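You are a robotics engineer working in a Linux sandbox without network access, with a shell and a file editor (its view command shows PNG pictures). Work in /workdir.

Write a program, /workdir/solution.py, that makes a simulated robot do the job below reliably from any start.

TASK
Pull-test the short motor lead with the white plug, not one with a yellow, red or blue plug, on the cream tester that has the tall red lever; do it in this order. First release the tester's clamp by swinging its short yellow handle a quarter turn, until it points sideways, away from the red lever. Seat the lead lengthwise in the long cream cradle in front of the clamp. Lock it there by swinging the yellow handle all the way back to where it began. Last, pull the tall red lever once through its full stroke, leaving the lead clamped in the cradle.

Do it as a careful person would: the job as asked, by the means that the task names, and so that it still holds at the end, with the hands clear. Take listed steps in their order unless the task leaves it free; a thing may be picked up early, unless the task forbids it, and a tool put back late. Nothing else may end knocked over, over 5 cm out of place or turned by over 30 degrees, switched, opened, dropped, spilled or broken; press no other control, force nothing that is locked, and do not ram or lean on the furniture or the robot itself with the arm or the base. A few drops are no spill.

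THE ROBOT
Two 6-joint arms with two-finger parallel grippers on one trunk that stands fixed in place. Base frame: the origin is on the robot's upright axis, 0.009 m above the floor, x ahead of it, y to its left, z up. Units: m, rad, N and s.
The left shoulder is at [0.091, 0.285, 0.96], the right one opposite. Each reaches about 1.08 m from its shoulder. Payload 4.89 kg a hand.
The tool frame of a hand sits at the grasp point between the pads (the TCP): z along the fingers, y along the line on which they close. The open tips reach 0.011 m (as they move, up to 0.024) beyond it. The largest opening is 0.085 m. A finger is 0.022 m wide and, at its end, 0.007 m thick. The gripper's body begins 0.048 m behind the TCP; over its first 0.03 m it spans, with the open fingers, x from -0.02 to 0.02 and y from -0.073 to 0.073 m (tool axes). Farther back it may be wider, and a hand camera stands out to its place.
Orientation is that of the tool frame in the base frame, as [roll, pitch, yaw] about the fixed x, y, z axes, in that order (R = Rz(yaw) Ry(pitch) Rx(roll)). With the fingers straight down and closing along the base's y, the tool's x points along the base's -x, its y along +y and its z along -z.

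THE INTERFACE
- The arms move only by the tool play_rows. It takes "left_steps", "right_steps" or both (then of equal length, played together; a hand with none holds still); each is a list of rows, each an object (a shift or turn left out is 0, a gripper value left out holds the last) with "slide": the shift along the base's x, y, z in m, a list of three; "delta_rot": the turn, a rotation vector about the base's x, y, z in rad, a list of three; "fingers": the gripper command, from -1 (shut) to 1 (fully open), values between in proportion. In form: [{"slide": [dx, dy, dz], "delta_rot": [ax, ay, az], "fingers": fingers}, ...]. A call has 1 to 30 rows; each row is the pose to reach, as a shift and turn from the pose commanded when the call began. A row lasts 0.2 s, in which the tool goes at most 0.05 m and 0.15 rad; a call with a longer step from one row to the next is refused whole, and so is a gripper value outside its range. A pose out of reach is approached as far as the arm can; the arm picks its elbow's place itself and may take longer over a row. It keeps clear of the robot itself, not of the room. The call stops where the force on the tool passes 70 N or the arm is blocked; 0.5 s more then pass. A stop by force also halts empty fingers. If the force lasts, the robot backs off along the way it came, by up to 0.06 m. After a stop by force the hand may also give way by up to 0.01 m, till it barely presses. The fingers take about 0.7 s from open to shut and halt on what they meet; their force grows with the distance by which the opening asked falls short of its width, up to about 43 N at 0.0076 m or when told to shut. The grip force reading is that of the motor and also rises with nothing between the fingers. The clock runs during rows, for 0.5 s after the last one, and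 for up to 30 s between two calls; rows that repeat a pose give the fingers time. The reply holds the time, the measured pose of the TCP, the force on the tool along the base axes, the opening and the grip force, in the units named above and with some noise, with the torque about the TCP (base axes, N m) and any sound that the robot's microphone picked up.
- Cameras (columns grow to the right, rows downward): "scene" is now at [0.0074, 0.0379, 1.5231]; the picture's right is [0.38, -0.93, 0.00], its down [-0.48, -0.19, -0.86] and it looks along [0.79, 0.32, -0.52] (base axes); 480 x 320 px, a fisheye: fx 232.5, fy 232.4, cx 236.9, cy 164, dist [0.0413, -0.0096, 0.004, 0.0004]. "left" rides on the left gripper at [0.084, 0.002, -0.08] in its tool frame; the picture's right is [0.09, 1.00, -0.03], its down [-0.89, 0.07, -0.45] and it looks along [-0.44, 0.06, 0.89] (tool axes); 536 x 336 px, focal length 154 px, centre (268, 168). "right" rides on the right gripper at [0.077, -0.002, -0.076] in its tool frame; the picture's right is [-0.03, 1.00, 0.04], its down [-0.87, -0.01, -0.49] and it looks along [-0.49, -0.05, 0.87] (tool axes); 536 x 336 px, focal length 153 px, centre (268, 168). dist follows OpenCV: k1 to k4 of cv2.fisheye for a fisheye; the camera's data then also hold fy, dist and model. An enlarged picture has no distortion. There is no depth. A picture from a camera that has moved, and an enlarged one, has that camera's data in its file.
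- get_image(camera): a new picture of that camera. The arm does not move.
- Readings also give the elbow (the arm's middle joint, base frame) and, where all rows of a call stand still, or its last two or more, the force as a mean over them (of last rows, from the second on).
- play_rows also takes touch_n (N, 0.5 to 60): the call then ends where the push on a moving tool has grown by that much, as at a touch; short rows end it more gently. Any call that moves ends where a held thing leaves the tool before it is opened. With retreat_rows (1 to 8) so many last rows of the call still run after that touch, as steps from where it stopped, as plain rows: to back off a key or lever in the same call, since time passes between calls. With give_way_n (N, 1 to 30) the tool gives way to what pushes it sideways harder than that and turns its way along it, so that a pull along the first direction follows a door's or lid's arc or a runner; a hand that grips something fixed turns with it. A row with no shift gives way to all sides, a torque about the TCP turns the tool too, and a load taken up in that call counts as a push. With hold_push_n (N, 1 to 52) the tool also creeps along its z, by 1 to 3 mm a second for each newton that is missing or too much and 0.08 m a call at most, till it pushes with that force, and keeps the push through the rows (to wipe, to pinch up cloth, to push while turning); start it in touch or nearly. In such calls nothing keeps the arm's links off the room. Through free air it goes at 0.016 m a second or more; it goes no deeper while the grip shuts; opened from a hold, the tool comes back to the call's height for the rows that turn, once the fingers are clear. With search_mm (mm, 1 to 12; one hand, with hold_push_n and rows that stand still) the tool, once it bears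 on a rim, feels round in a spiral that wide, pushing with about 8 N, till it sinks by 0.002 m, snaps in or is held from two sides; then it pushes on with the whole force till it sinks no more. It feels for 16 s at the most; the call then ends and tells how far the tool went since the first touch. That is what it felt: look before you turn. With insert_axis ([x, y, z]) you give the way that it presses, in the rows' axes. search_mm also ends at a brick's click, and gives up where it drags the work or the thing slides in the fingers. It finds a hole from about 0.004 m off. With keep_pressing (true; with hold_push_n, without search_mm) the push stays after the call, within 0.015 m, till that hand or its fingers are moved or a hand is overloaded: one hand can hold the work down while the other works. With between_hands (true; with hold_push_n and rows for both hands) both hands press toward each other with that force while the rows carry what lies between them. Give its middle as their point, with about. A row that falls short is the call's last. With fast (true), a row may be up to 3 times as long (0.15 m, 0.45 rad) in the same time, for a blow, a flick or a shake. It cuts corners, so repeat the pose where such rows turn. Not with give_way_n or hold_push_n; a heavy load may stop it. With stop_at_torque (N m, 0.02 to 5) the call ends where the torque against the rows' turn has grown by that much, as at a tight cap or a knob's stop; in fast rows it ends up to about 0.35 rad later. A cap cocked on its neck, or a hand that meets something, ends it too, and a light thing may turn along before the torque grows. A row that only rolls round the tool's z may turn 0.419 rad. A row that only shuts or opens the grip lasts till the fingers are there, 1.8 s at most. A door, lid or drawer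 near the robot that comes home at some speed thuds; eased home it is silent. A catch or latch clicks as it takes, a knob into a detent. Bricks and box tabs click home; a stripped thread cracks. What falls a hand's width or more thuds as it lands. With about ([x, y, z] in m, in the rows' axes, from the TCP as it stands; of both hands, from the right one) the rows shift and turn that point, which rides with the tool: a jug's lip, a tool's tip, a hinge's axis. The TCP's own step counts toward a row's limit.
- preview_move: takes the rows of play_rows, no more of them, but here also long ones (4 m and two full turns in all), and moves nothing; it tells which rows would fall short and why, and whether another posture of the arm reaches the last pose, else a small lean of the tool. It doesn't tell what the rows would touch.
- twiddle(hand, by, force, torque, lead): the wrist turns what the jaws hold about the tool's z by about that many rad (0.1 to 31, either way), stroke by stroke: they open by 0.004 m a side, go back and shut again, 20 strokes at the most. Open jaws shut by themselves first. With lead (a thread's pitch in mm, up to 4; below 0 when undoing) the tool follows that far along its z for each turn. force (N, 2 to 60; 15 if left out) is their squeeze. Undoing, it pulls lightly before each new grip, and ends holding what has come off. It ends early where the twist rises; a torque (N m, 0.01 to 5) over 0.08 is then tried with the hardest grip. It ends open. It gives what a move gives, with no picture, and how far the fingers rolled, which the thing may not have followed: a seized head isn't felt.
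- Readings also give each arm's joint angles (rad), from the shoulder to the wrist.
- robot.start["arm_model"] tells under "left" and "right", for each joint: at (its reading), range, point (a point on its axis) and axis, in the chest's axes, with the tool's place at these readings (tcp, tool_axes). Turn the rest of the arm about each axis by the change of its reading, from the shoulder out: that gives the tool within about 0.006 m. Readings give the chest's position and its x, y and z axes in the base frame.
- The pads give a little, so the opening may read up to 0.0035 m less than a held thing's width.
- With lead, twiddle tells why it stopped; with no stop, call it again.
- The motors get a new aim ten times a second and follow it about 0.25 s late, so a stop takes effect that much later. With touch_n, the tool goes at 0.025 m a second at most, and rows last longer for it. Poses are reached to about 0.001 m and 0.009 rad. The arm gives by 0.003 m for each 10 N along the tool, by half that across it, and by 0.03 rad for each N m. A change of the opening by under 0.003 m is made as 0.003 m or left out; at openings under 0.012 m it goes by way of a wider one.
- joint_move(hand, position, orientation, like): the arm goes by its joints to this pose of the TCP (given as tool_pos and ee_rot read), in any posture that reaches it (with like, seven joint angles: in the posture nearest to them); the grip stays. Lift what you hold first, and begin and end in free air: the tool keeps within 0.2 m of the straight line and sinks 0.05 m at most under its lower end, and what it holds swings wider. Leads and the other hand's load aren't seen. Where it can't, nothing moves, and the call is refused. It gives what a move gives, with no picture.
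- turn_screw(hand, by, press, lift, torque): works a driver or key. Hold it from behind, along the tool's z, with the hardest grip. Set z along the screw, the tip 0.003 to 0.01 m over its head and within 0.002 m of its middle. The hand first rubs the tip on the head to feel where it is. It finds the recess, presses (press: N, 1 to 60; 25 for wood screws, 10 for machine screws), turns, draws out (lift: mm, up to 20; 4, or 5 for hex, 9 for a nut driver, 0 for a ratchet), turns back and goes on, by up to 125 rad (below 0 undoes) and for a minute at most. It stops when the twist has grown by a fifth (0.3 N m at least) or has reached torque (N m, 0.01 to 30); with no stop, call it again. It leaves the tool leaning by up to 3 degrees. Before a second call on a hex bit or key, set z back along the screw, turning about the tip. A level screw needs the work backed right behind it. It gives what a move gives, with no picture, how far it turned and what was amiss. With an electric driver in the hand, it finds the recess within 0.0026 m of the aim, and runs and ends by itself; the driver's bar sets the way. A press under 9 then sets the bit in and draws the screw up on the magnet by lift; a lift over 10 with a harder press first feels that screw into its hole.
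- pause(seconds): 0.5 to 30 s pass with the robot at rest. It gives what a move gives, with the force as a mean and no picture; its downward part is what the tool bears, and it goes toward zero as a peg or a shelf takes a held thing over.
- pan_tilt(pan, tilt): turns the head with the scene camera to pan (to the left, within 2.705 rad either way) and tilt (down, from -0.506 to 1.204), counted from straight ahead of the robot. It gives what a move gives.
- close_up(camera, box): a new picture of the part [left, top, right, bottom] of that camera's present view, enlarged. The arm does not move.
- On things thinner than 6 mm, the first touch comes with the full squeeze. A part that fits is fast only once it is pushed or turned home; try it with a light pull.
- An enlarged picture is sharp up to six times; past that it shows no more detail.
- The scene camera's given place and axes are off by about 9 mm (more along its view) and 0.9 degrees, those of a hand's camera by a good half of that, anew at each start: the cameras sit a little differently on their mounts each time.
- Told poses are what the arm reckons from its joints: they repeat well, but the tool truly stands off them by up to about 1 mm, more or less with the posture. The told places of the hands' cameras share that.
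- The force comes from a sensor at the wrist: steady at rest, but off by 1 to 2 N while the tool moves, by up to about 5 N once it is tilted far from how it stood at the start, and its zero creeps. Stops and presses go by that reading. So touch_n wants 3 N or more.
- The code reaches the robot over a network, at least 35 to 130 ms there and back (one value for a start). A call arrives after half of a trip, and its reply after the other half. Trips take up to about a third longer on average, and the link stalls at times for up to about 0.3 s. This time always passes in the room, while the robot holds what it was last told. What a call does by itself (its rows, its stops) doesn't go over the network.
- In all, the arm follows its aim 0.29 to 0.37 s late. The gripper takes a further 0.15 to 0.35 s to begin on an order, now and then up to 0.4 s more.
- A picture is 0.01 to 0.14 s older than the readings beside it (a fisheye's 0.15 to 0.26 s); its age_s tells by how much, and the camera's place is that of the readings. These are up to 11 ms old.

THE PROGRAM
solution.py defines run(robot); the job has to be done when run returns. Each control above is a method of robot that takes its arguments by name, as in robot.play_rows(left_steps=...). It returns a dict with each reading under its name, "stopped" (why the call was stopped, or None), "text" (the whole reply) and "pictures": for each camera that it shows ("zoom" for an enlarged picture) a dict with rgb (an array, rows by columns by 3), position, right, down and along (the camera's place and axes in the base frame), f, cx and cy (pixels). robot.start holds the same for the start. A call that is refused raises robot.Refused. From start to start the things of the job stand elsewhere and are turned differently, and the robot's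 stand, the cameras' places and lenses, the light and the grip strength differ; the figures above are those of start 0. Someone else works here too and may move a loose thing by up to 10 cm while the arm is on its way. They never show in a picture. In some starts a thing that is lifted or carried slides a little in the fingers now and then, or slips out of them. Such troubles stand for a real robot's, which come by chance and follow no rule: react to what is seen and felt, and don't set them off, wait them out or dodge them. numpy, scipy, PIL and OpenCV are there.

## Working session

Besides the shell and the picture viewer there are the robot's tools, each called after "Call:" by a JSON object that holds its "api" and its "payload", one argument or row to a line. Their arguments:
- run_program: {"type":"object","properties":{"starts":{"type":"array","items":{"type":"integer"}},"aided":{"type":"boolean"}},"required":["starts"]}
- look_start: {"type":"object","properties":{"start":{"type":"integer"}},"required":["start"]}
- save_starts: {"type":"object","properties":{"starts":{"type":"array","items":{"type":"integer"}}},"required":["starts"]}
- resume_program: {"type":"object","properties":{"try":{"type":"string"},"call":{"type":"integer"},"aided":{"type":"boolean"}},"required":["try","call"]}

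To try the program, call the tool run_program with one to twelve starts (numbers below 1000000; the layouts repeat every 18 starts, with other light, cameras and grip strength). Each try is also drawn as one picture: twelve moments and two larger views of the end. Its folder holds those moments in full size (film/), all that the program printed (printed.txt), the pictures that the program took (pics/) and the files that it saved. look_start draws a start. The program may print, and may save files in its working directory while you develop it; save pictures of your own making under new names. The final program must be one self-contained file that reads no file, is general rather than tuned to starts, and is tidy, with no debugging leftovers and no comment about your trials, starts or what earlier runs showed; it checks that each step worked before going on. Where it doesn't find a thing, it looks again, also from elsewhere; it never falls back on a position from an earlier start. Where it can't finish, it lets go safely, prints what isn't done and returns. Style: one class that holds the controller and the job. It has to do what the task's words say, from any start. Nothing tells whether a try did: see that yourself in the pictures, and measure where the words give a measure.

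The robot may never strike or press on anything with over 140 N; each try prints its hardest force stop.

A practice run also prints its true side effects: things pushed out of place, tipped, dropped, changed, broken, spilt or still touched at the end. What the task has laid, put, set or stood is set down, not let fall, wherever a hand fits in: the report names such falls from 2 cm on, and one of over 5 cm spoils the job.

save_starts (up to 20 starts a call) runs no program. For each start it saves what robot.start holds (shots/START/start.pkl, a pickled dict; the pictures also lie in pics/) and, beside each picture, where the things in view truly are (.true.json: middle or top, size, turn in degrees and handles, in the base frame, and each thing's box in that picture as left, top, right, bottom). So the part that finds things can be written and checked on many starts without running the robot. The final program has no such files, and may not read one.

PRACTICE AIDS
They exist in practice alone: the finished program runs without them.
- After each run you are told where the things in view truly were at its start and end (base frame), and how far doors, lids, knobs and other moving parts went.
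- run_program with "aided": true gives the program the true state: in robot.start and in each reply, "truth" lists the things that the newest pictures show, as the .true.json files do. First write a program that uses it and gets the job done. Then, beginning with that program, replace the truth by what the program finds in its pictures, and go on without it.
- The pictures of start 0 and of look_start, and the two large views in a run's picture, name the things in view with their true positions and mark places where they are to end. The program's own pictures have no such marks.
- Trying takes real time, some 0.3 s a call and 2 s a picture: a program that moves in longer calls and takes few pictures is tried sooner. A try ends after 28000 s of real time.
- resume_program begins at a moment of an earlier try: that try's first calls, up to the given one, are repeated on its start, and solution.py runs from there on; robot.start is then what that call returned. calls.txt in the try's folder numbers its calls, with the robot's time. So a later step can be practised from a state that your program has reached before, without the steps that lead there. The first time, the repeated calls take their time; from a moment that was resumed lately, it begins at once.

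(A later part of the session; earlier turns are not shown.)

```bash
cd /workdir && mkdir -p tmp && cat > mont.py <<'E'
import sys, cv2, numpy as np
def mont(files, out, cols=2, scale=1):
    ims=[cv2.imread(f) if isinstance(f,str) else f for f in files]
    h=max(i.shape[0] for i in ims); w=max(i.shape[1] for i in ims)
    rows=(len(ims)+cols-1)//cols
    M=np.zeros((rows*h,cols*w,3),np.uint8)
    for k,i in enumerate(ims):
        M[(k//cols)*h:(k//cols)*h+i.shape[0],(k%cols)*w:(k%cols)*w+i.shape[1]]=i
    if scale!=1: M=cv2.resize(M,None,fx=scale,fy=scale,interpolation=cv2.INTER_CUBIC if scale>1 else cv2.INTER_AREA)
    cv2.imwrite(out,M)
if __name__=='__main__':
    mont(sys.argv[4:],sys.argv[1],int(sys.argv[2]),float(sys.argv[3]))
E
python3 mont.py tmp/m.png 3 1.2 shots/{0,1,2,3}/pics/000_{scene,left,right}.png
python3 - <<'E'
import json,pickle,glob
for s in range(18):
    T={}
    for c in ('scene','left','right'):
        for t in json.load(open(f'shots/{s}/pics/000_{c}.true.json'))['things']:
            T[(t['name'],tuple(t.get('centre',t.get('top',[]))))]=t
    d=pickle.load(open(f'shots/{s}/start.pkl','rb'))
    print('== start',s,d['left_tool_pos'],d['right_tool_pos'],d['head pan, tilt'])
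    for k in sorted(T):
        t=dict(T[k]); t.pop('box',None); n=t.pop('name')
        if s<2 or not any(w in n for w in ('button','switch')):
            print('  ',n,' '.join(f'{a}={b}' for a,b in t.items() if s<2 or a not in('moves','shut_open','tilt','foot_top_z')))
E
```

```text
== start 0 [0.5701, 0.3993, 1.1633] [0.5448, -0.133, 1.1458] [0.386, 0.545]
   crimped lead tray centre=[0.679, 0.408, 0.778] size=[0.192, 0.147, 0.014] yaw=-94.0 tilt=0 foot_top_z=[0.771, 0.785]
   crimped motor lead centre=[0.47, 0.344, 0.78] size=[0.018, 0.118, 0.011] yaw=-92.0 tilt=0 foot_top_z=[0.775, 0.786]
   crimped motor lead centre=[0.472, 0.39, 0.78] size=[0.018, 0.118, 0.011] yaw=-95.0 tilt=0 foot_top_z=[0.775, 0.786]
   crimped motor lead centre=[0.481, 0.48, 0.78] size=[0.018, 0.118, 0.011] yaw=-95.0 tilt=0 foot_top_z=[0.775, 0.786]
   finished motor lead centre=[0.671, 0.433, 0.78] size=[0.018, 0.118, 0.011] yaw=-95.0 tilt=0 foot_top_z=[0.775, 0.786]
   finished motor lead centre=[0.674, 0.338, 0.78] size=[0.018, 0.118, 0.011] yaw=-92.0 tilt=0 foot_top_z=[0.775, 0.786]
   finished motor lead centre=[0.676, 0.385, 0.78] size=[0.018, 0.118, 0.011] yaw=-91.0 tilt=0 foot_top_z=[0.775, 0.786]
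   finished motor lead centre=[0.685, 0.473, 0.78] size=[0.018, 0.118, 0.011] yaw=-92.0 tilt=0 foot_top_z=[0.775, 0.786]
   pull tester clamp centre=[0.756, 0.063, 0.867] handles=[[0.77, 0.062, 0.867]] moves=turns axis=[0.0, 0.0, 1.0] pivot=[0.721, 0.064, 0.867] now=90.0 shut_open=[0.0, 90.0]
   pull tester cradle top=[0.621, 0.068, 0.836] size=[0.024, 0.132] yaw=-92.0
   pull tester jaw centre=[0.682, 0.066, 0.843] moves=turns axis=[-0.04, -1.0, 0.0] pivot=[0.694, 0.065, 0.844] now=92.0 shut_open=[0.0, 94.0]
   pull tester lever centre=[0.695, 0.171, 0.947] handles=[[0.698, 0.17, 0.98]] moves=turns axis=[-0.04, -1.0, 0.0] pivot=[0.685, 0.171, 0.851] now=-0.0 shut_open=[0.0, 60.0]
   pull tester power switch centre=[0.512, 0.051, 0.83] handles=[[0.512, 0.051, 0.832]] moves=turns axis=[0.0, 0.0, -1.0] pivot=[0.512, 0.051, 0.816] now=0.0 shut_open=[0.0, 90.0]
   pull tester zero button centre=[0.508, -0.044, 0.823] handles=[[0.508, -0.044, 0.828]] moves=slides axis=[0.0, 0.0, -1.0] now=-0.0 shut_open=[0.0, 0.004]
   shim tube centre=[0.795, 0.304, 0.822] size=[0.034, 0.033, 0.102] yaw=100.0 tilt=0 foot_top_z=[0.771, 0.873]
   sleeved lead tray centre=[0.474, 0.413, 0.778] size=[0.192, 0.147, 0.014] yaw=-94.0 tilt=0 foot_top_z=[0.771, 0.785]
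== start 1 [0.4715, 0.0529, 1.128] [0.4712, -0.3043, 1.1668] [-0.377, 0.819]
   crimped lead tray centre=[0.609, 0.106, 0.789] size=[0.192, 0.147, 0.014] yaw=-90.0 tilt=0 foot_top_z=[0.782, 0.796]
   crimped motor lead centre=[0.395, 0.166, 0.791] size=[0.018, 0.118, 0.011] yaw=-85.0 tilt=0 foot_top_z=[0.786, 0.797]
   crimped motor lead centre=[0.403, 0.076, 0.791] size=[0.018, 0.118, 0.011] yaw=-84.0 tilt=0 foot_top_z=[0.786, 0.797]
   crimped motor lead centre=[0.41, 0.031, 0.791] size=[0.018, 0.118, 0.011] yaw=-82.0 tilt=0 foot_top_z=[0.786, 0.797]
   finished motor lead centre=[0.607, 0.083, 0.791] size=[0.018, 0.118, 0.011] yaw=-88.0 tilt=0 foot_top_z=[0.786, 0.797]
   finished motor lead centre=[0.608, 0.036, 0.791] size=[0.018, 0.118, 0.011] yaw=-88.0 tilt=0 foot_top_z=[0.786, 0.797]
   finished motor lead centre=[0.611, 0.172, 0.791] size=[0.018, 0.118, 0.011] yaw=-88.0 tilt=0 foot_top_z=[0.786, 0.797]
   finished motor lead centre=[0.614, 0.125, 0.791] size=[0.018, 0.118, 0.011] yaw=-89.0 tilt=0 foot_top_z=[0.786, 0.797]
   iced tea bottle centre=[0.544, -0.367, 0.928] size=[0.068, 0.068, 0.203] yaw=-101.0 tilt=0 foot_top_z=[0.827, 1.03]
   iced tea bottle cap centre=[0.543, -0.367, 1.026] size=[0.034, 0.034, 0.016] yaw=-101.0 tilt=1 foot_top_z=[1.017, 1.034]
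   pull tester clamp centre=[0.733, -0.183, 0.878] handles=[[0.746, -0.183, 0.878]] moves=turns axis=[0.0, 0.0, 1.0] pivot=[0.697, -0.184, 0.878] now=90.0 shut_open=[0.0, 90.0]
   pull tester cradle top=[0.597, -0.185, 0.847] size=[0.024, 0.132] yaw=-89.0
   pull tester lever centre=[0.666, -0.079, 0.958] handles=[[0.669, -0.079, 0.991]] moves=turns axis=[0.01, -1.0, 0.0] pivot=[0.656, -0.079, 0.862] now=-0.0 shut_open=[0.0, 60.0]
   pull tester power switch centre=[0.49, -0.209, 0.841] handles=[[0.49, -0.209, 0.843]] moves=turns axis=[0.0, 0.0, -1.0] pivot=[0.49, -0.209, 0.827] now=0.0 shut_open=[0.0, 90.0]
   pull tester zero button centre=[0.491, -0.304, 0.834] handles=[[0.491, -0.304, 0.839]] moves=slides axis=[0.0, 0.0, -1.0] now=-0.0 shut_open=[0.0, 0.004]
   sleeved lead tray centre=[0.401, 0.099, 0.789] size=[0.192, 0.147, 0.014] yaw=-84.0 tilt=0 foot_top_z=[0.782, 0.796]
== start 2 [0.5352, 0.1659, 1.1472] [0.5011, -0.2506, 1.1701] [0.017, 0.878]
   crimped lead tray centre=[0.571, 0.177, 0.79] size=[0.192, 0.147, 0.014] yaw=-88.0
   crimped motor lead centre=[0.369, 0.157, 0.792] size=[0.018, 0.118, 0.011] yaw=-95.0
   crimped motor lead centre=[0.379, 0.247, 0.792] size=[0.018, 0.118, 0.011] yaw=-96.0
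   finished motor lead centre=[0.569, 0.154, 0.792] size=[0.018, 0.118, 0.011] yaw=-86.0
   finished motor lead centre=[0.57, 0.243, 0.792] size=[0.018, 0.118, 0.011] yaw=-86.0
   finished motor lead centre=[0.571, 0.191, 0.792] size=[0.018, 0.118, 0.011] yaw=-84.0
   finished motor lead centre=[0.572, 0.108, 0.792] size=[0.018, 0.118, 0.011] yaw=-86.0
   lid centre=[0.784, 0.247, 0.914] size=[0.027, 0.027, 0.011] yaw=-72.0
   pull tester clamp centre=[0.699, -0.088, 0.879] handles=[[0.713, -0.088, 0.879]] axis=[0.0, 0.0, 1.0] pivot=[0.664, -0.088, 0.879] now=90.0
   pull tester cradle top=[0.564, -0.088, 0.848] size=[0.024, 0.132] yaw=-90.0
   pull tester jaw centre=[0.625, -0.088, 0.855] axis=[0.0, -1.0, 0.0] pivot=[0.637, -0.088, 0.856] now=92.0
   pull tester lever centre=[0.634, 0.017, 0.959] handles=[[0.637, 0.017, 0.992]] axis=[0.0, -1.0, 0.0] pivot=[0.624, 0.017, 0.863] now=-0.0
   single cream carton centre=[0.784, 0.247, 0.849] size=[0.057, 0.057, 0.133] yaw=-72.0
   sleeved lead tray centre=[0.372, 0.18, 0.79] size=[0.192, 0.147, 0.014] yaw=-95.0
== start 3 [0.4613, 0.108, 1.2079] [0.4784, -0.4044, 1.2065] [-0.154, 0.819]
   bearing tube centre=[0.609, -0.342, 0.882] size=[0.034, 0.033, 0.102] yaw=43.0
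   crimped lead tray centre=[0.527, 0.111, 0.793] size=[0.192, 0.147, 0.014] yaw=-87.0
   crimped motor lead centre=[0.323, 0.07, 0.795] size=[0.018, 0.118, 0.011] yaw=-80.0
   crimped motor lead centre=[0.334, 0.025, 0.795] size=[0.018, 0.118, 0.011] yaw=-77.0
   finished motor lead centre=[0.526, 0.088, 0.795] size=[0.018, 0.118, 0.011] yaw=-85.0
   finished motor lead centre=[0.526, 0.177, 0.795] size=[0.018, 0.118, 0.011] yaw=-86.0
   finished motor lead centre=[0.53, 0.041, 0.795] size=[0.018, 0.118, 0.011] yaw=-85.0
   finished motor lead centre=[0.532, 0.133, 0.795] size=[0.018, 0.118, 0.011] yaw=-91.0
   pull tester clamp centre=[0.757, -0.203, 0.882] handles=[[0.77, -0.202, 0.882]] axis=[0.0, 0.0, 1.0] pivot=[0.722, -0.207, 0.882] now=90.0
   pull tester cradle top=[0.622, -0.217, 0.851] size=[0.024, 0.132] yaw=-84.0
   pull tester jaw centre=[0.683, -0.211, 0.858] axis=[0.11, -0.99, 0.0] pivot=[0.695, -0.21, 0.859] now=92.0
   pull tester lever centre=[0.681, -0.105, 0.962] handles=[[0.684, -0.105, 0.995]] axis=[0.11, -0.99, 0.0] pivot=[0.671, -0.107, 0.866] now=-0.0
   sleeved lead tray centre=[0.32, 0.093, 0.793] size=[0.192, 0.147, 0.014] yaw=-79.0
== start 4 [0.5225, 0.2027, 1.2066] [0.5881, -0.3367, 1.1821] [0.44, 0.848]
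   crimped lead tray centre=[0.648, 0.235, 0.78] size=[0.192, 0.147, 0.014] yaw=-100.0
   crimped motor lead centre=[0.419, 0.241, 0.782] size=[0.018, 0.118, 0.011] yaw=-91.0
   crimped motor lead centre=[0.42, 0.195, 0.782] size=[0.018, 0.118, 0.011] yaw=-89.0
   finished motor lead centre=[0.635, 0.167, 0.782] size=[0.018, 0.118, 0.011] yaw=-98.0
   finished motor lead centre=[0.642, 0.213, 0.782] size=[0.018, 0.118, 0.011] yaw=-98.0
   finished motor lead centre=[0.648, 0.268, 0.782] size=[0.018, 0.118, 0.011] yaw=-93.0
   pull tester clamp centre=[0.729, -0.127, 0.869] handles=[[0.743, -0.128, 0.869]] axis=[0.0, 0.0, 1.0] pivot=[0.694, -0.123, 0.869] now=90.0
   pull tester cradle top=[0.595, -0.114, 0.838] size=[0.024, 0.132] yaw=-95.0
   pull tester jaw centre=[0.656, -0.12, 0.846] axis=[-0.09, -1.0, 0.0] pivot=[0.667, -0.121, 0.846] now=92.0
   pull tester lever centre=[0.673, -0.016, 0.949] handles=[[0.677, -0.016, 0.982]] axis=[-0.09, -1.0, 0.0] pivot=[0.664, -0.015, 0.853] now=-0.0
   sleeved lead tray centre=[0.42, 0.264, 0.78] size=[0.192, 0.147, 0.014] yaw=-91.0
== start 5 [0.5837, 0.4271, 1.1259] [0.3853, -0.0464, 1.2085] [0.677, 0.794]
   crimped lead tray centre=[0.787, 0.447, 0.796] size=[0.192, 0.147, 0.014] yaw=-86.0
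   crimped motor lead centre=[0.585, 0.377, 0.798] size=[0.018, 0.118, 0.011] yaw=-90.0
   crimped motor lead centre=[0.585, 0.423, 0.798] size=[0.018, 0.118, 0.011] yaw=-93.0
   crimped motor lead centre=[0.591, 0.513, 0.798] size=[0.018, 0.118, 0.011] yaw=-93.0
   finished motor lead centre=[0.776, 0.471, 0.798] size=[0.018, 0.118, 0.011] yaw=-78.0
   finished motor lead centre=[0.783, 0.513, 0.798] size=[0.018, 0.118, 0.011] yaw=-84.0
   finished motor lead centre=[0.786, 0.424, 0.798] size=[0.018, 0.118, 0.011] yaw=-83.0
   finished motor lead centre=[0.791, 0.377, 0.798] size=[0.018, 0.118, 0.011] yaw=-84.0
   pull tester clamp centre=[0.784, 0.115, 0.885] handles=[[0.798, 0.116, 0.885]] axis=[0.0, 0.0, 1.0] pivot=[0.749, 0.115, 0.885] now=90.0
   pull tester cradle top=[0.649, 0.113, 0.854] size=[0.024, 0.132] yaw=-89.0
   pull tester jaw centre=[0.71, 0.114, 0.862] axis=[0.02, -1.0, 0.0] pivot=[0.721, 0.114, 0.862] now=92.0
   pull tester lever centre=[0.717, 0.219, 0.965] handles=[[0.72, 0.219, 0.998]] axis=[0.02, -1.0, 0.0] pivot=[0.707, 0.219, 0.869] now=-0.0
   sleeve heater heat dial centre=[0.53, 0.723, 0.848] handles=[[0.53, 0.723, 0.85]] axis=[0.0, 0.0, -1.0] pivot=[0.53, 0.723, 0.834] now=0.0
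   sleeved lead tray centre=[0.586, 0.446, 0.796] size=[0.192, 0.147, 0.014] yaw=-93.0
== start 6 [0.5423, 0.1416, 1.1527] [0.572, -0.3467, 1.1832] [-0.37, 1.025]
   crimped lead tray centre=[0.571, 0.166, 0.781] size=[0.192, 0.147, 0.014] yaw=-96.0
   crimped motor lead centre=[0.365, 0.164, 0.784] size=[0.018, 0.118, 0.011] yaw=-89.0
   crimped motor lead centre=[0.365, 0.254, 0.784] size=[0.018, 0.118, 0.011] yaw=-89.0
   crimped motor lead centre=[0.368, 0.118, 0.784] size=[0.018, 0.118, 0.011] yaw=-86.0
   finished motor lead centre=[0.564, 0.097, 0.784] size=[0.018, 0.118, 0.011] yaw=-94.0
   finished motor lead centre=[0.567, 0.144, 0.784] size=[0.018, 0.118, 0.011] yaw=-93.0
   finished motor lead centre=[0.579, 0.232, 0.784] size=[0.018, 0.118, 0.011] yaw=-94.0
   finished motor lead centre=[0.584, 0.19, 0.784] size=[0.018, 0.118, 0.011] yaw=-96.0
   pull tester clamp centre=[0.687, -0.145, 0.87] handles=[[0.7, -0.146, 0.87]] axis=[0.0, 0.0, 1.0] pivot=[0.652, -0.143, 0.87] now=90.0
   pull tester cradle top=[0.552, -0.136, 0.839] size=[0.024, 0.132] yaw=-94.0
   pull tester jaw centre=[0.613, -0.14, 0.847] axis=[-0.06, -1.0, 0.0] pivot=[0.624, -0.141, 0.847] now=92.0
   pull tester lever centre=[0.628, -0.036, 0.95] handles=[[0.632, -0.036, 0.984]] axis=[-0.06, -1.0, 0.0] pivot=[0.619, -0.035, 0.854] now=-0.0
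   shaft tube centre=[0.768, 0.212, 0.825] size=[0.034, 0.033, 0.102] yaw=-4.0
   sleeved lead tray centre=[0.365, 0.187, 0.781] size=[0.192, 0.147, 0.014] yaw=-89.0
== start 7 [0.4686, 0.0717, 1.1507] [0.5131, -0.3536, 1.1563] [-0.457, 0.84]
   crimped motor lead centre=[0.6, 0.164, 0.792] size=[0.018, 0.118, 0.011] yaw=-89.0
   crimped motor lead centre=[0.601, 0.074, 0.792] size=[0.018, 0.118, 0.011] yaw=-89.0
   crimped motor lead centre=[0.604, 0.028, 0.792] size=[0.018, 0.118, 0.011] yaw=-86.0
   finished motor lead centre=[0.815, 0.128, 0.792] size=[0.018, 0.118, 0.011] yaw=-79.0
   pull tester clamp centre=[0.849, -0.219, 0.879] handles=[[0.862, -0.218, 0.879]] axis=[0.0, 0.0, 1.0] pivot=[0.813, -0.221, 0.879] now=90.0
   pull tester cradle top=[0.714, -0.229, 0.848] size=[0.024, 0.132] yaw=-86.0
   pull tester jaw centre=[0.775, -0.224, 0.856] axis=[0.08, -1.0, 0.0] pivot=[0.786, -0.224, 0.856] now=92.0
   pull tester lever centre=[0.775, -0.119, 0.959] handles=[[0.778, -0.119, 0.992]] axis=[0.08, -1.0, 0.0] pivot=[0.766, -0.12, 0.863] now=-0.0
   sleeve heater heat dial centre=[0.559, 0.373, 0.842] handles=[[0.559, 0.373, 0.844]] axis=[0.0, 0.0, -1.0] pivot=[0.559, 0.373, 0.828] now=0.0
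   sleeved lead tray centre=[0.601, 0.097, 0.79] size=[0.192, 0.147, 0.014] yaw=-88.0
== start 8 [0.4668, 0.0852, 1.1467] [0.4914, -0.2697, 1.1874] [-0.476, 0.695]
   crimped motor lead centre=[0.537, 0.23, 0.785] size=[0.018, 0.118, 0.011] yaw=-82.0
   crimped motor lead centre=[0.549, 0.14, 0.785] size=[0.018, 0.118, 0.011] yaw=-81.0
   crimped motor lead centre=[0.558, 0.095, 0.785] size=[0.018, 0.118, 0.011] yaw=-79.0
   finished motor lead centre=[0.764, 0.206, 0.785] size=[0.018, 0.118, 0.011] yaw=-80.0
   pull tester clamp centre=[0.797, -0.153, 0.872] handles=[[0.81, -0.152, 0.872]] axis=[0.0, 0.0, 1.0] pivot=[0.762, -0.157, 0.872] now=90.0
   pull tester cradle top=[0.662, -0.169, 0.84] size=[0.024, 0.132] yaw=-83.0
   pull tester jaw centre=[0.723, -0.162, 0.848] axis=[0.12, -0.99, 0.0] pivot=[0.734, -0.161, 0.848] now=92.0
   pull tester lever centre=[0.719, -0.057, 0.952] handles=[[0.723, -0.056, 0.985]] axis=[0.12, -0.99, 0.0] pivot=[0.71, -0.058, 0.856] now=-0.0
   sleeved lead tray centre=[0.546, 0.164, 0.782] size=[0.192, 0.147, 0.014] yaw=-81.0
== start 9 [0.5442, 0.3572, 1.1827] [0.4727, -0.0309, 1.1232] [0.646, 1.07]
   crimped motor lead centre=[0.496, 0.413, 0.782] size=[0.018, 0.118, 0.011] yaw=-89.0
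   crimped motor lead centre=[0.496, 0.503, 0.782] size=[0.018, 0.118, 0.011] yaw=-90.0
   crimped motor lead centre=[0.498, 0.367, 0.782] size=[0.018, 0.118, 0.011] yaw=-87.0
   finished motor lead centre=[0.72, 0.436, 0.782] size=[0.018, 0.118, 0.011] yaw=-84.0
   finished motor lead centre=[0.724, 0.389, 0.782] size=[0.018, 0.118, 0.011] yaw=-85.0
   finished motor lead centre=[0.724, 0.488, 0.782] size=[0.018, 0.118, 0.011] yaw=-81.0
   pull tester clamp centre=[0.799, 0.142, 0.868] handles=[[0.813, 0.144, 0.868]] axis=[0.0, 0.0, 1.0] pivot=[0.764, 0.139, 0.868] now=90.0
   pull tester cradle top=[0.665, 0.129, 0.837] size=[0.024, 0.132] yaw=-84.0
   pull tester jaw centre=[0.725, 0.135, 0.845] axis=[0.1, -0.99, 0.0] pivot=[0.737, 0.136, 0.845] now=92.0
   pull tester lever centre=[0.723, 0.24, 0.948] handles=[[0.727, 0.241, 0.982]] axis=[0.1, -0.99, 0.0] pivot=[0.714, 0.239, 0.852] now=-0.0
   sleeved lead tray centre=[0.496, 0.436, 0.779] size=[0.192, 0.147, 0.014] yaw=-89.0
== start 10 [0.53, 0.1816, 1.1779] [0.5306, -0.1802, 1.187] [0.096, 0.469]
   bearing tube centre=[0.634, -0.268, 0.881] size=[0.034, 0.033, 0.102] yaw=-54.0
   crimped motor lead centre=[0.598, 0.227, 0.795] size=[0.018, 0.118, 0.011] yaw=-91.0
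   crimped motor lead centre=[0.599, 0.181, 0.795] size=[0.018, 0.118, 0.011] yaw=-89.0
   crimped motor lead centre=[0.601, 0.317, 0.795] size=[0.018, 0.118, 0.011] yaw=-92.0
   finished motor lead centre=[0.808, 0.288, 0.795] size=[0.018, 0.118, 0.011] yaw=-84.0
   pull tester clamp centre=[0.824, -0.067, 0.881] handles=[[0.837, -0.067, 0.881]] axis=[0.0, 0.0, 1.0] pivot=[0.789, -0.068, 0.881] now=90.0
   pull tester cradle top=[0.689, -0.069, 0.85] size=[0.024, 0.132] yaw=-89.0
   pull tester jaw centre=[0.75, -0.069, 0.858] axis=[0.01, -1.0, 0.0] pivot=[0.761, -0.068, 0.858] now=92.0
   pull tester lever centre=[0.757, 0.037, 0.961] handles=[[0.76, 0.037, 0.995]] axis=[0.01, -1.0, 0.0] pivot=[0.747, 0.036, 0.865] now=-0.0
   sleeved lead tray centre=[0.599, 0.251, 0.792] size=[0.192, 0.147, 0.014] yaw=-91.0
== start 11 [0.5143, 0.2229, 1.1968] [0.588, -0.2252, 1.1332] [0.279, 0.66]
   crimped lead tray centre=[0.533, 0.325, 0.782] size=[0.192, 0.147, 0.014] yaw=-81.0
   finished motor lead centre=[0.523, 0.39, 0.784] size=[0.018, 0.118, 0.011] yaw=-79.0
   finished motor lead centre=[0.526, 0.336, 0.784] size=[0.018, 0.118, 0.011] yaw=-77.0
   finished motor lead centre=[0.535, 0.302, 0.784] size=[0.018, 0.118, 0.011] yaw=-78.0
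   finished motor lead centre=[0.544, 0.256, 0.784] size=[0.018, 0.118, 0.011] yaw=-79.0
   pull tester clamp centre=[0.723, 0.014, 0.871] handles=[[0.737, 0.015, 0.871]] axis=[0.0, 0.0, 1.0] pivot=[0.689, 0.01, 0.871] now=90.0
   pull tester cradle top=[0.589, -0.002, 0.84] size=[0.024, 0.132] yaw=-84.0
   pull tester jaw centre=[0.65, 0.005, 0.847] axis=[0.11, -0.99, 0.0] pivot=[0.661, 0.007, 0.848] now=92.0
   pull tester lever centre=[0.647, 0.111, 0.951] handles=[[0.65, 0.111, 0.984]] axis=[0.11, -0.99, 0.0] pivot=[0.637, 0.11, 0.855] now=-0.0
== start 12 [0.5379, 0.1567, 1.1792] [0.4628, -0.3169, 1.1874] [-0.131, 0.853]
   crimped lead tray centre=[0.716, 0.158, 0.785] size=[0.192, 0.147, 0.014] yaw=-93.0
   crimped motor lead centre=[0.501, 0.115, 0.787] size=[0.018, 0.118, 0.011] yaw=-92.0
   crimped motor lead centre=[0.503, 0.161, 0.787] size=[0.018, 0.118, 0.011] yaw=-95.0
   crimped motor lead centre=[0.512, 0.25, 0.787] size=[0.018, 0.118, 0.011] yaw=-95.0
   finished motor lead centre=[0.71, 0.171, 0.787] size=[0.018, 0.118, 0.011] yaw=-93.0
   finished motor lead centre=[0.711, 0.088, 0.787] size=[0.018, 0.118, 0.011] yaw=-91.0
   finished motor lead centre=[0.713, 0.135, 0.787] size=[0.018, 0.118, 0.011] yaw=-91.0
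   finished motor lead centre=[0.722, 0.223, 0.787] size=[0.018, 0.118, 0.011] yaw=-91.0
   pull tester clamp centre=[0.812, -0.143, 0.874] handles=[[0.825, -0.144, 0.874]] axis=[0.0, 0.0, 1.0] pivot=[0.777, -0.14, 0.874] now=90.0
   pull tester cradle top=[0.677, -0.131, 0.843] size=[0.024, 0.132] yaw=-95.0
   pull tester lever centre=[0.755, -0.032, 0.954] handles=[[0.758, -0.033, 0.987]] axis=[-0.08, -1.0, 0.0] pivot=[0.745, -0.032, 0.858] now=-0.0
   sleeved lead tray centre=[0.506, 0.184, 0.785] size=[0.192, 0.147, 0.014] yaw=-94.0
== start 13 [0.5128, 0.226, 1.1881] [0.5181, -0.2141, 1.2172] [0.386, 1.141]
   bearing tube centre=[0.648, -0.248, 0.87] size=[0.034, 0.033, 0.102] yaw=46.0
   crimped motor lead centre=[0.594, 0.174, 0.783] size=[0.018, 0.118, 0.011] yaw=-92.0
   crimped motor lead centre=[0.596, 0.22, 0.783] size=[0.018, 0.118, 0.011] yaw=-94.0
   crimped motor lead centre=[0.604, 0.31, 0.783] size=[0.018, 0.118, 0.011] yaw=-95.0
   finished motor lead centre=[0.819, 0.271, 0.783] size=[0.018, 0.118, 0.011] yaw=-81.0
   pull tester clamp centre=[0.83, -0.076, 0.87] handles=[[0.844, -0.076, 0.87]] axis=[0.0, 0.0, 1.0] pivot=[0.795, -0.077, 0.87] now=90.0
   pull tester cradle top=[0.695, -0.079, 0.839] size=[0.024, 0.132] yaw=-89.0
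   pull tester lever centre=[0.762, 0.027, 0.95] handles=[[0.766, 0.027, 0.983]] axis=[0.02, -1.0, 0.0] pivot=[0.753, 0.027, 0.854] now=-0.0
   sleeved lead tray centre=[0.598, 0.243, 0.781] size=[0.192, 0.147, 0.014] yaw=-94.0
== start 14 [0.4718, 0.0519, 1.1726] [0.504, -0.4266, 1.2115] [0.044, 0.698]
   bearing tube centre=[0.5, -0.453, 0.885] size=[0.034, 0.033, 0.102] yaw=140.0
   crimped motor lead centre=[0.479, 0.081, 0.798] size=[0.018, 0.118, 0.011] yaw=-87.0
   crimped motor lead centre=[0.484, -0.009, 0.798] size=[0.018, 0.118, 0.011] yaw=-86.0
   crimped motor lead centre=[0.488, -0.055, 0.798] size=[0.018, 0.118, 0.011] yaw=-84.0
   finished motor lead centre=[0.685, -0.007, 0.798] size=[0.018, 0.118, 0.011] yaw=-86.0
   finished motor lead centre=[0.685, 0.082, 0.798] size=[0.018, 0.118, 0.011] yaw=-86.0
   finished motor lead centre=[0.692, 0.032, 0.798] size=[0.018, 0.118, 0.011] yaw=-81.0
   pull tester clamp centre=[0.685, -0.304, 0.885] handles=[[0.699, -0.303, 0.885]] axis=[0.0, 0.0, 1.0] pivot=[0.65, -0.304, 0.885] now=90.0
   pull tester cradle top=[0.55, -0.307, 0.854] size=[0.024, 0.132] yaw=-89.0
   pull tester jaw centre=[0.611, -0.305, 0.861] axis=[0.02, -1.0, 0.0] pivot=[0.622, -0.305, 0.862] now=92.0
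   pull tester lever centre=[0.617, -0.2, 0.965] handles=[[0.62, -0.2, 0.998]] axis=[0.02, -1.0, 0.0] pivot=[0.608, -0.2, 0.869] now=-0.0
   sleeve heater fan centre=[0.555, 0.453, 1.085] axis=[0.0, 0.0, 1.0] pivot=[0.555, 0.453, 1.085] now=0.0
   sleeve heater heat dial centre=[0.428, 0.303, 0.848] handles=[[0.428, 0.303, 0.85]] axis=[0.0, 0.0, -1.0] pivot=[0.428, 0.303, 0.834] now=0.0
   sleeved lead tray centre=[0.483, 0.015, 0.796] size=[0.192, 0.147, 0.014] yaw=-86.0
== start 15 [0.6145, 0.3994, 1.1296] [0.4677, -0.0811, 1.1833] [0.665, 1.054]
   crimped lead tray centre=[0.649, 0.393, 0.792] size=[0.192, 0.147, 0.014] yaw=-87.0
   crimped motor lead centre=[0.423, 0.459, 0.795] size=[0.018, 0.118, 0.011] yaw=-88.0
   crimped motor lead centre=[0.426, 0.368, 0.795] size=[0.018, 0.118, 0.011] yaw=-87.0
   crimped motor lead centre=[0.431, 0.323, 0.795] size=[0.018, 0.118, 0.011] yaw=-85.0
   finished motor lead centre=[0.648, 0.37, 0.795] size=[0.018, 0.118, 0.011] yaw=-85.0
   finished motor lead centre=[0.648, 0.459, 0.795] size=[0.018, 0.118, 0.011] yaw=-86.0
   finished motor lead centre=[0.651, 0.324, 0.795] size=[0.018, 0.118, 0.011] yaw=-86.0
   finished motor lead centre=[0.655, 0.418, 0.795] size=[0.018, 0.118, 0.011] yaw=-88.0
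   pull tester clamp centre=[0.716, 0.062, 0.881] handles=[[0.73, 0.062, 0.881]] axis=[0.0, 0.0, 1.0] pivot=[0.681, 0.063, 0.881] now=90.0
   pull tester cradle top=[0.581, 0.064, 0.85] size=[0.024, 0.132] yaw=-91.0
   pull tester jaw centre=[0.642, 0.063, 0.858] axis=[-0.01, -1.0, 0.0] pivot=[0.654, 0.063, 0.858] now=92.0
   pull tester lever centre=[0.652, 0.168, 0.961] handles=[[0.655, 0.168, 0.995]] axis=[-0.01, -1.0, 0.0] pivot=[0.642, 0.168, 0.865] now=-0.0
   sleeve heater heat dial centre=[0.48, 0.677, 0.844] handles=[[0.48, 0.677, 0.847]] axis=[0.0, 0.0, -1.0] pivot=[0.48, 0.677, 0.831] now=0.0
   sleeved lead tray centre=[0.425, 0.392, 0.792] size=[0.192, 0.147, 0.014] yaw=-87.0
== start 16 [0.5342, 0.454, 1.1617] [0.544, -0.1339, 1.161] [0.124, 0.536]
   crimped lead tray centre=[0.667, 0.404, 0.792] size=[0.192, 0.147, 0.014] yaw=-93.0
   crimped motor lead centre=[0.443, 0.327, 0.794] size=[0.018, 0.118, 0.011] yaw=-91.0
   crimped motor lead centre=[0.443, 0.374, 0.794] size=[0.018, 0.118, 0.011] yaw=-93.0
   crimped motor lead centre=[0.45, 0.463, 0.794] size=[0.018, 0.118, 0.011] yaw=-94.0
   finished motor lead centre=[0.661, 0.43, 0.794] size=[0.018, 0.118, 0.011] yaw=-85.0
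   finished motor lead centre=[0.662, 0.335, 0.794] size=[0.018, 0.118, 0.011] yaw=-92.0
   finished motor lead centre=[0.664, 0.381, 0.794] size=[0.018, 0.118, 0.011] yaw=-91.0
   finished motor lead centre=[0.673, 0.47, 0.794] size=[0.018, 0.118, 0.011] yaw=-92.0
   pull tester clamp centre=[0.791, 0.127, 0.881] handles=[[0.805, 0.127, 0.881]] axis=[0.0, 0.0, 1.0] pivot=[0.756, 0.126, 0.881] now=90.0
   pull tester cradle top=[0.656, 0.123, 0.85] size=[0.024, 0.132] yaw=-89.0
   pull tester jaw centre=[0.717, 0.125, 0.857] axis=[0.03, -1.0, 0.0] pivot=[0.728, 0.125, 0.858] now=92.0
   pull tester lever centre=[0.723, 0.23, 0.961] handles=[[0.726, 0.23, 0.994]] axis=[0.03, -1.0, 0.0] pivot=[0.713, 0.23, 0.865] now=-0.0
   sleeve heater heat dial centre=[0.533, 0.733, 0.843] handles=[[0.533, 0.733, 0.846]] axis=[0.0, 0.0, -1.0] pivot=[0.533, 0.733, 0.83] now=0.0
   sleeved lead tray centre=[0.445, 0.397, 0.792] size=[0.192, 0.147, 0.014] yaw=-93.0
== start 17 [0.4567, 0.1282, 1.23] [0.4895, -0.2731, 1.2019] [0.208, 0.857]
   crimped motor lead centre=[0.586, 0.155, 0.798] size=[0.018, 0.118, 0.011] yaw=-86.0
   finished motor lead centre=[0.79, 0.246, 0.798] size=[0.018, 0.118, 0.011] yaw=-81.0
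   pull tester clamp centre=[0.844, -0.115, 0.884] handles=[[0.857, -0.114, 0.884]] axis=[0.0, 0.0, 1.0] pivot=[0.809, -0.118, 0.884] now=90.0
   pull tester cradle top=[0.709, -0.128, 0.853] size=[0.024, 0.132] yaw=-85.0
   pull tester lever centre=[0.769, -0.017, 0.964] handles=[[0.772, -0.016, 0.998]] axis=[0.09, -1.0, 0.0] pivot=[0.759, -0.018, 0.868] now=-0.0
   shaft tube centre=[0.68, -0.32, 0.884] size=[0.034, 0.033, 0.102] yaw=71.0
```

View /workdir/tmp/m.png

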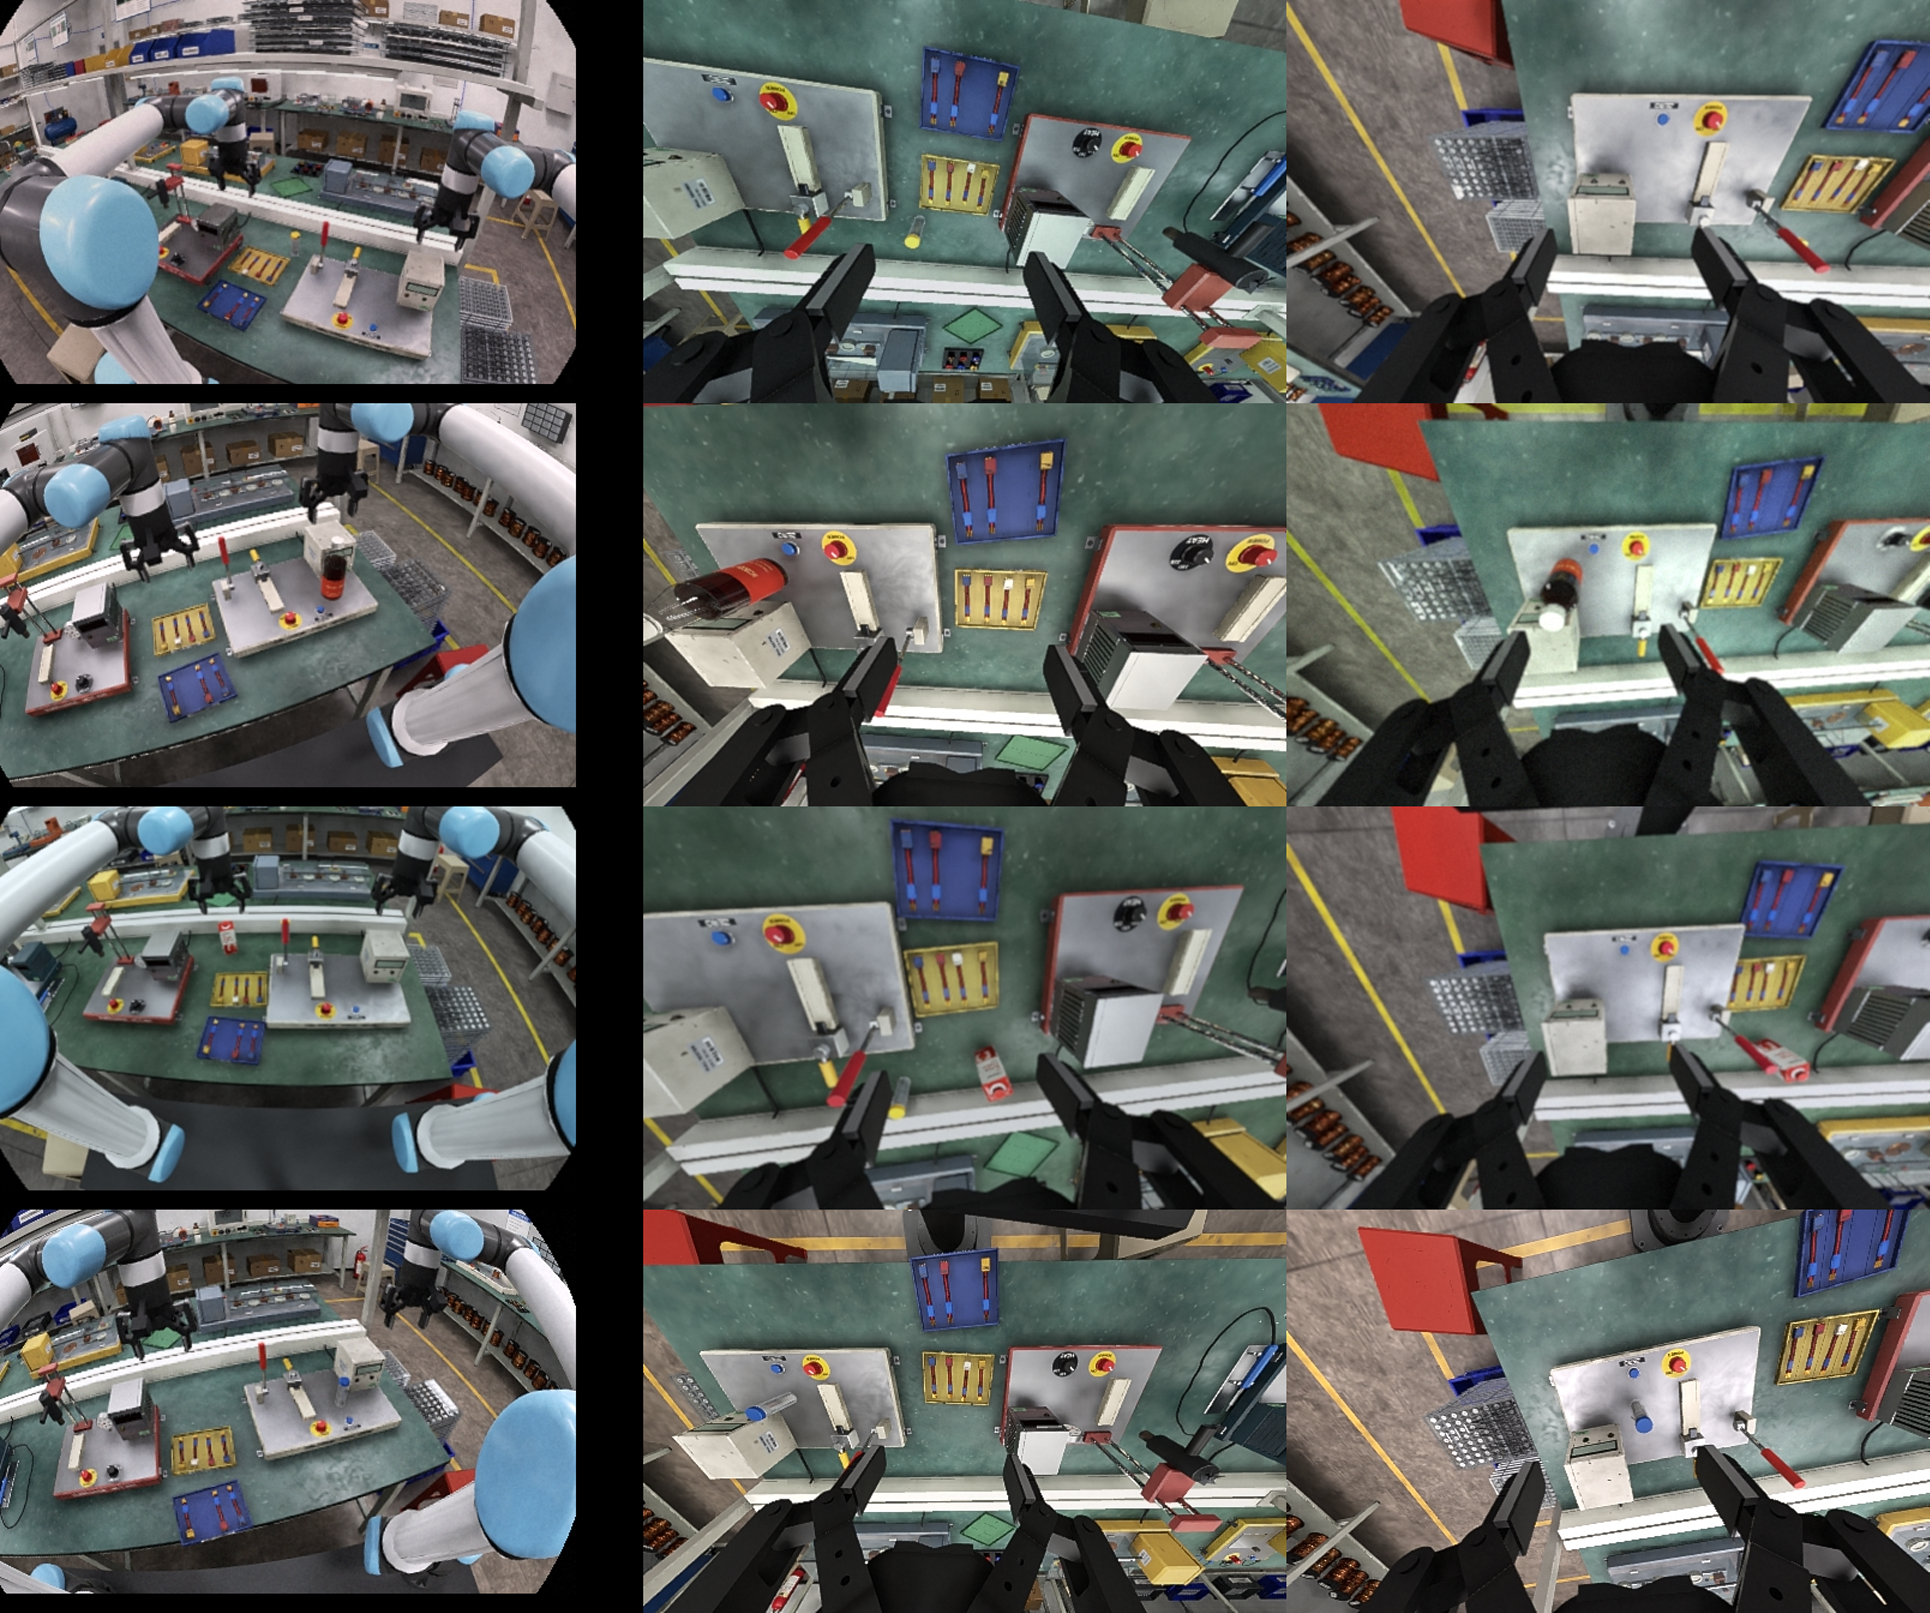

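```bash
cd /workdir && python3 mont.py tmp/m.png 4 0.93 shots/{4,5,6,7,8,9,10,11}/pics/000_{scene,left}.png; python3 mont.py tmp/m2.png 4 0.93 shots/{12,13,14,15,16,17}/pics/000_{scene,left}.png
```

```text
(no output)
```

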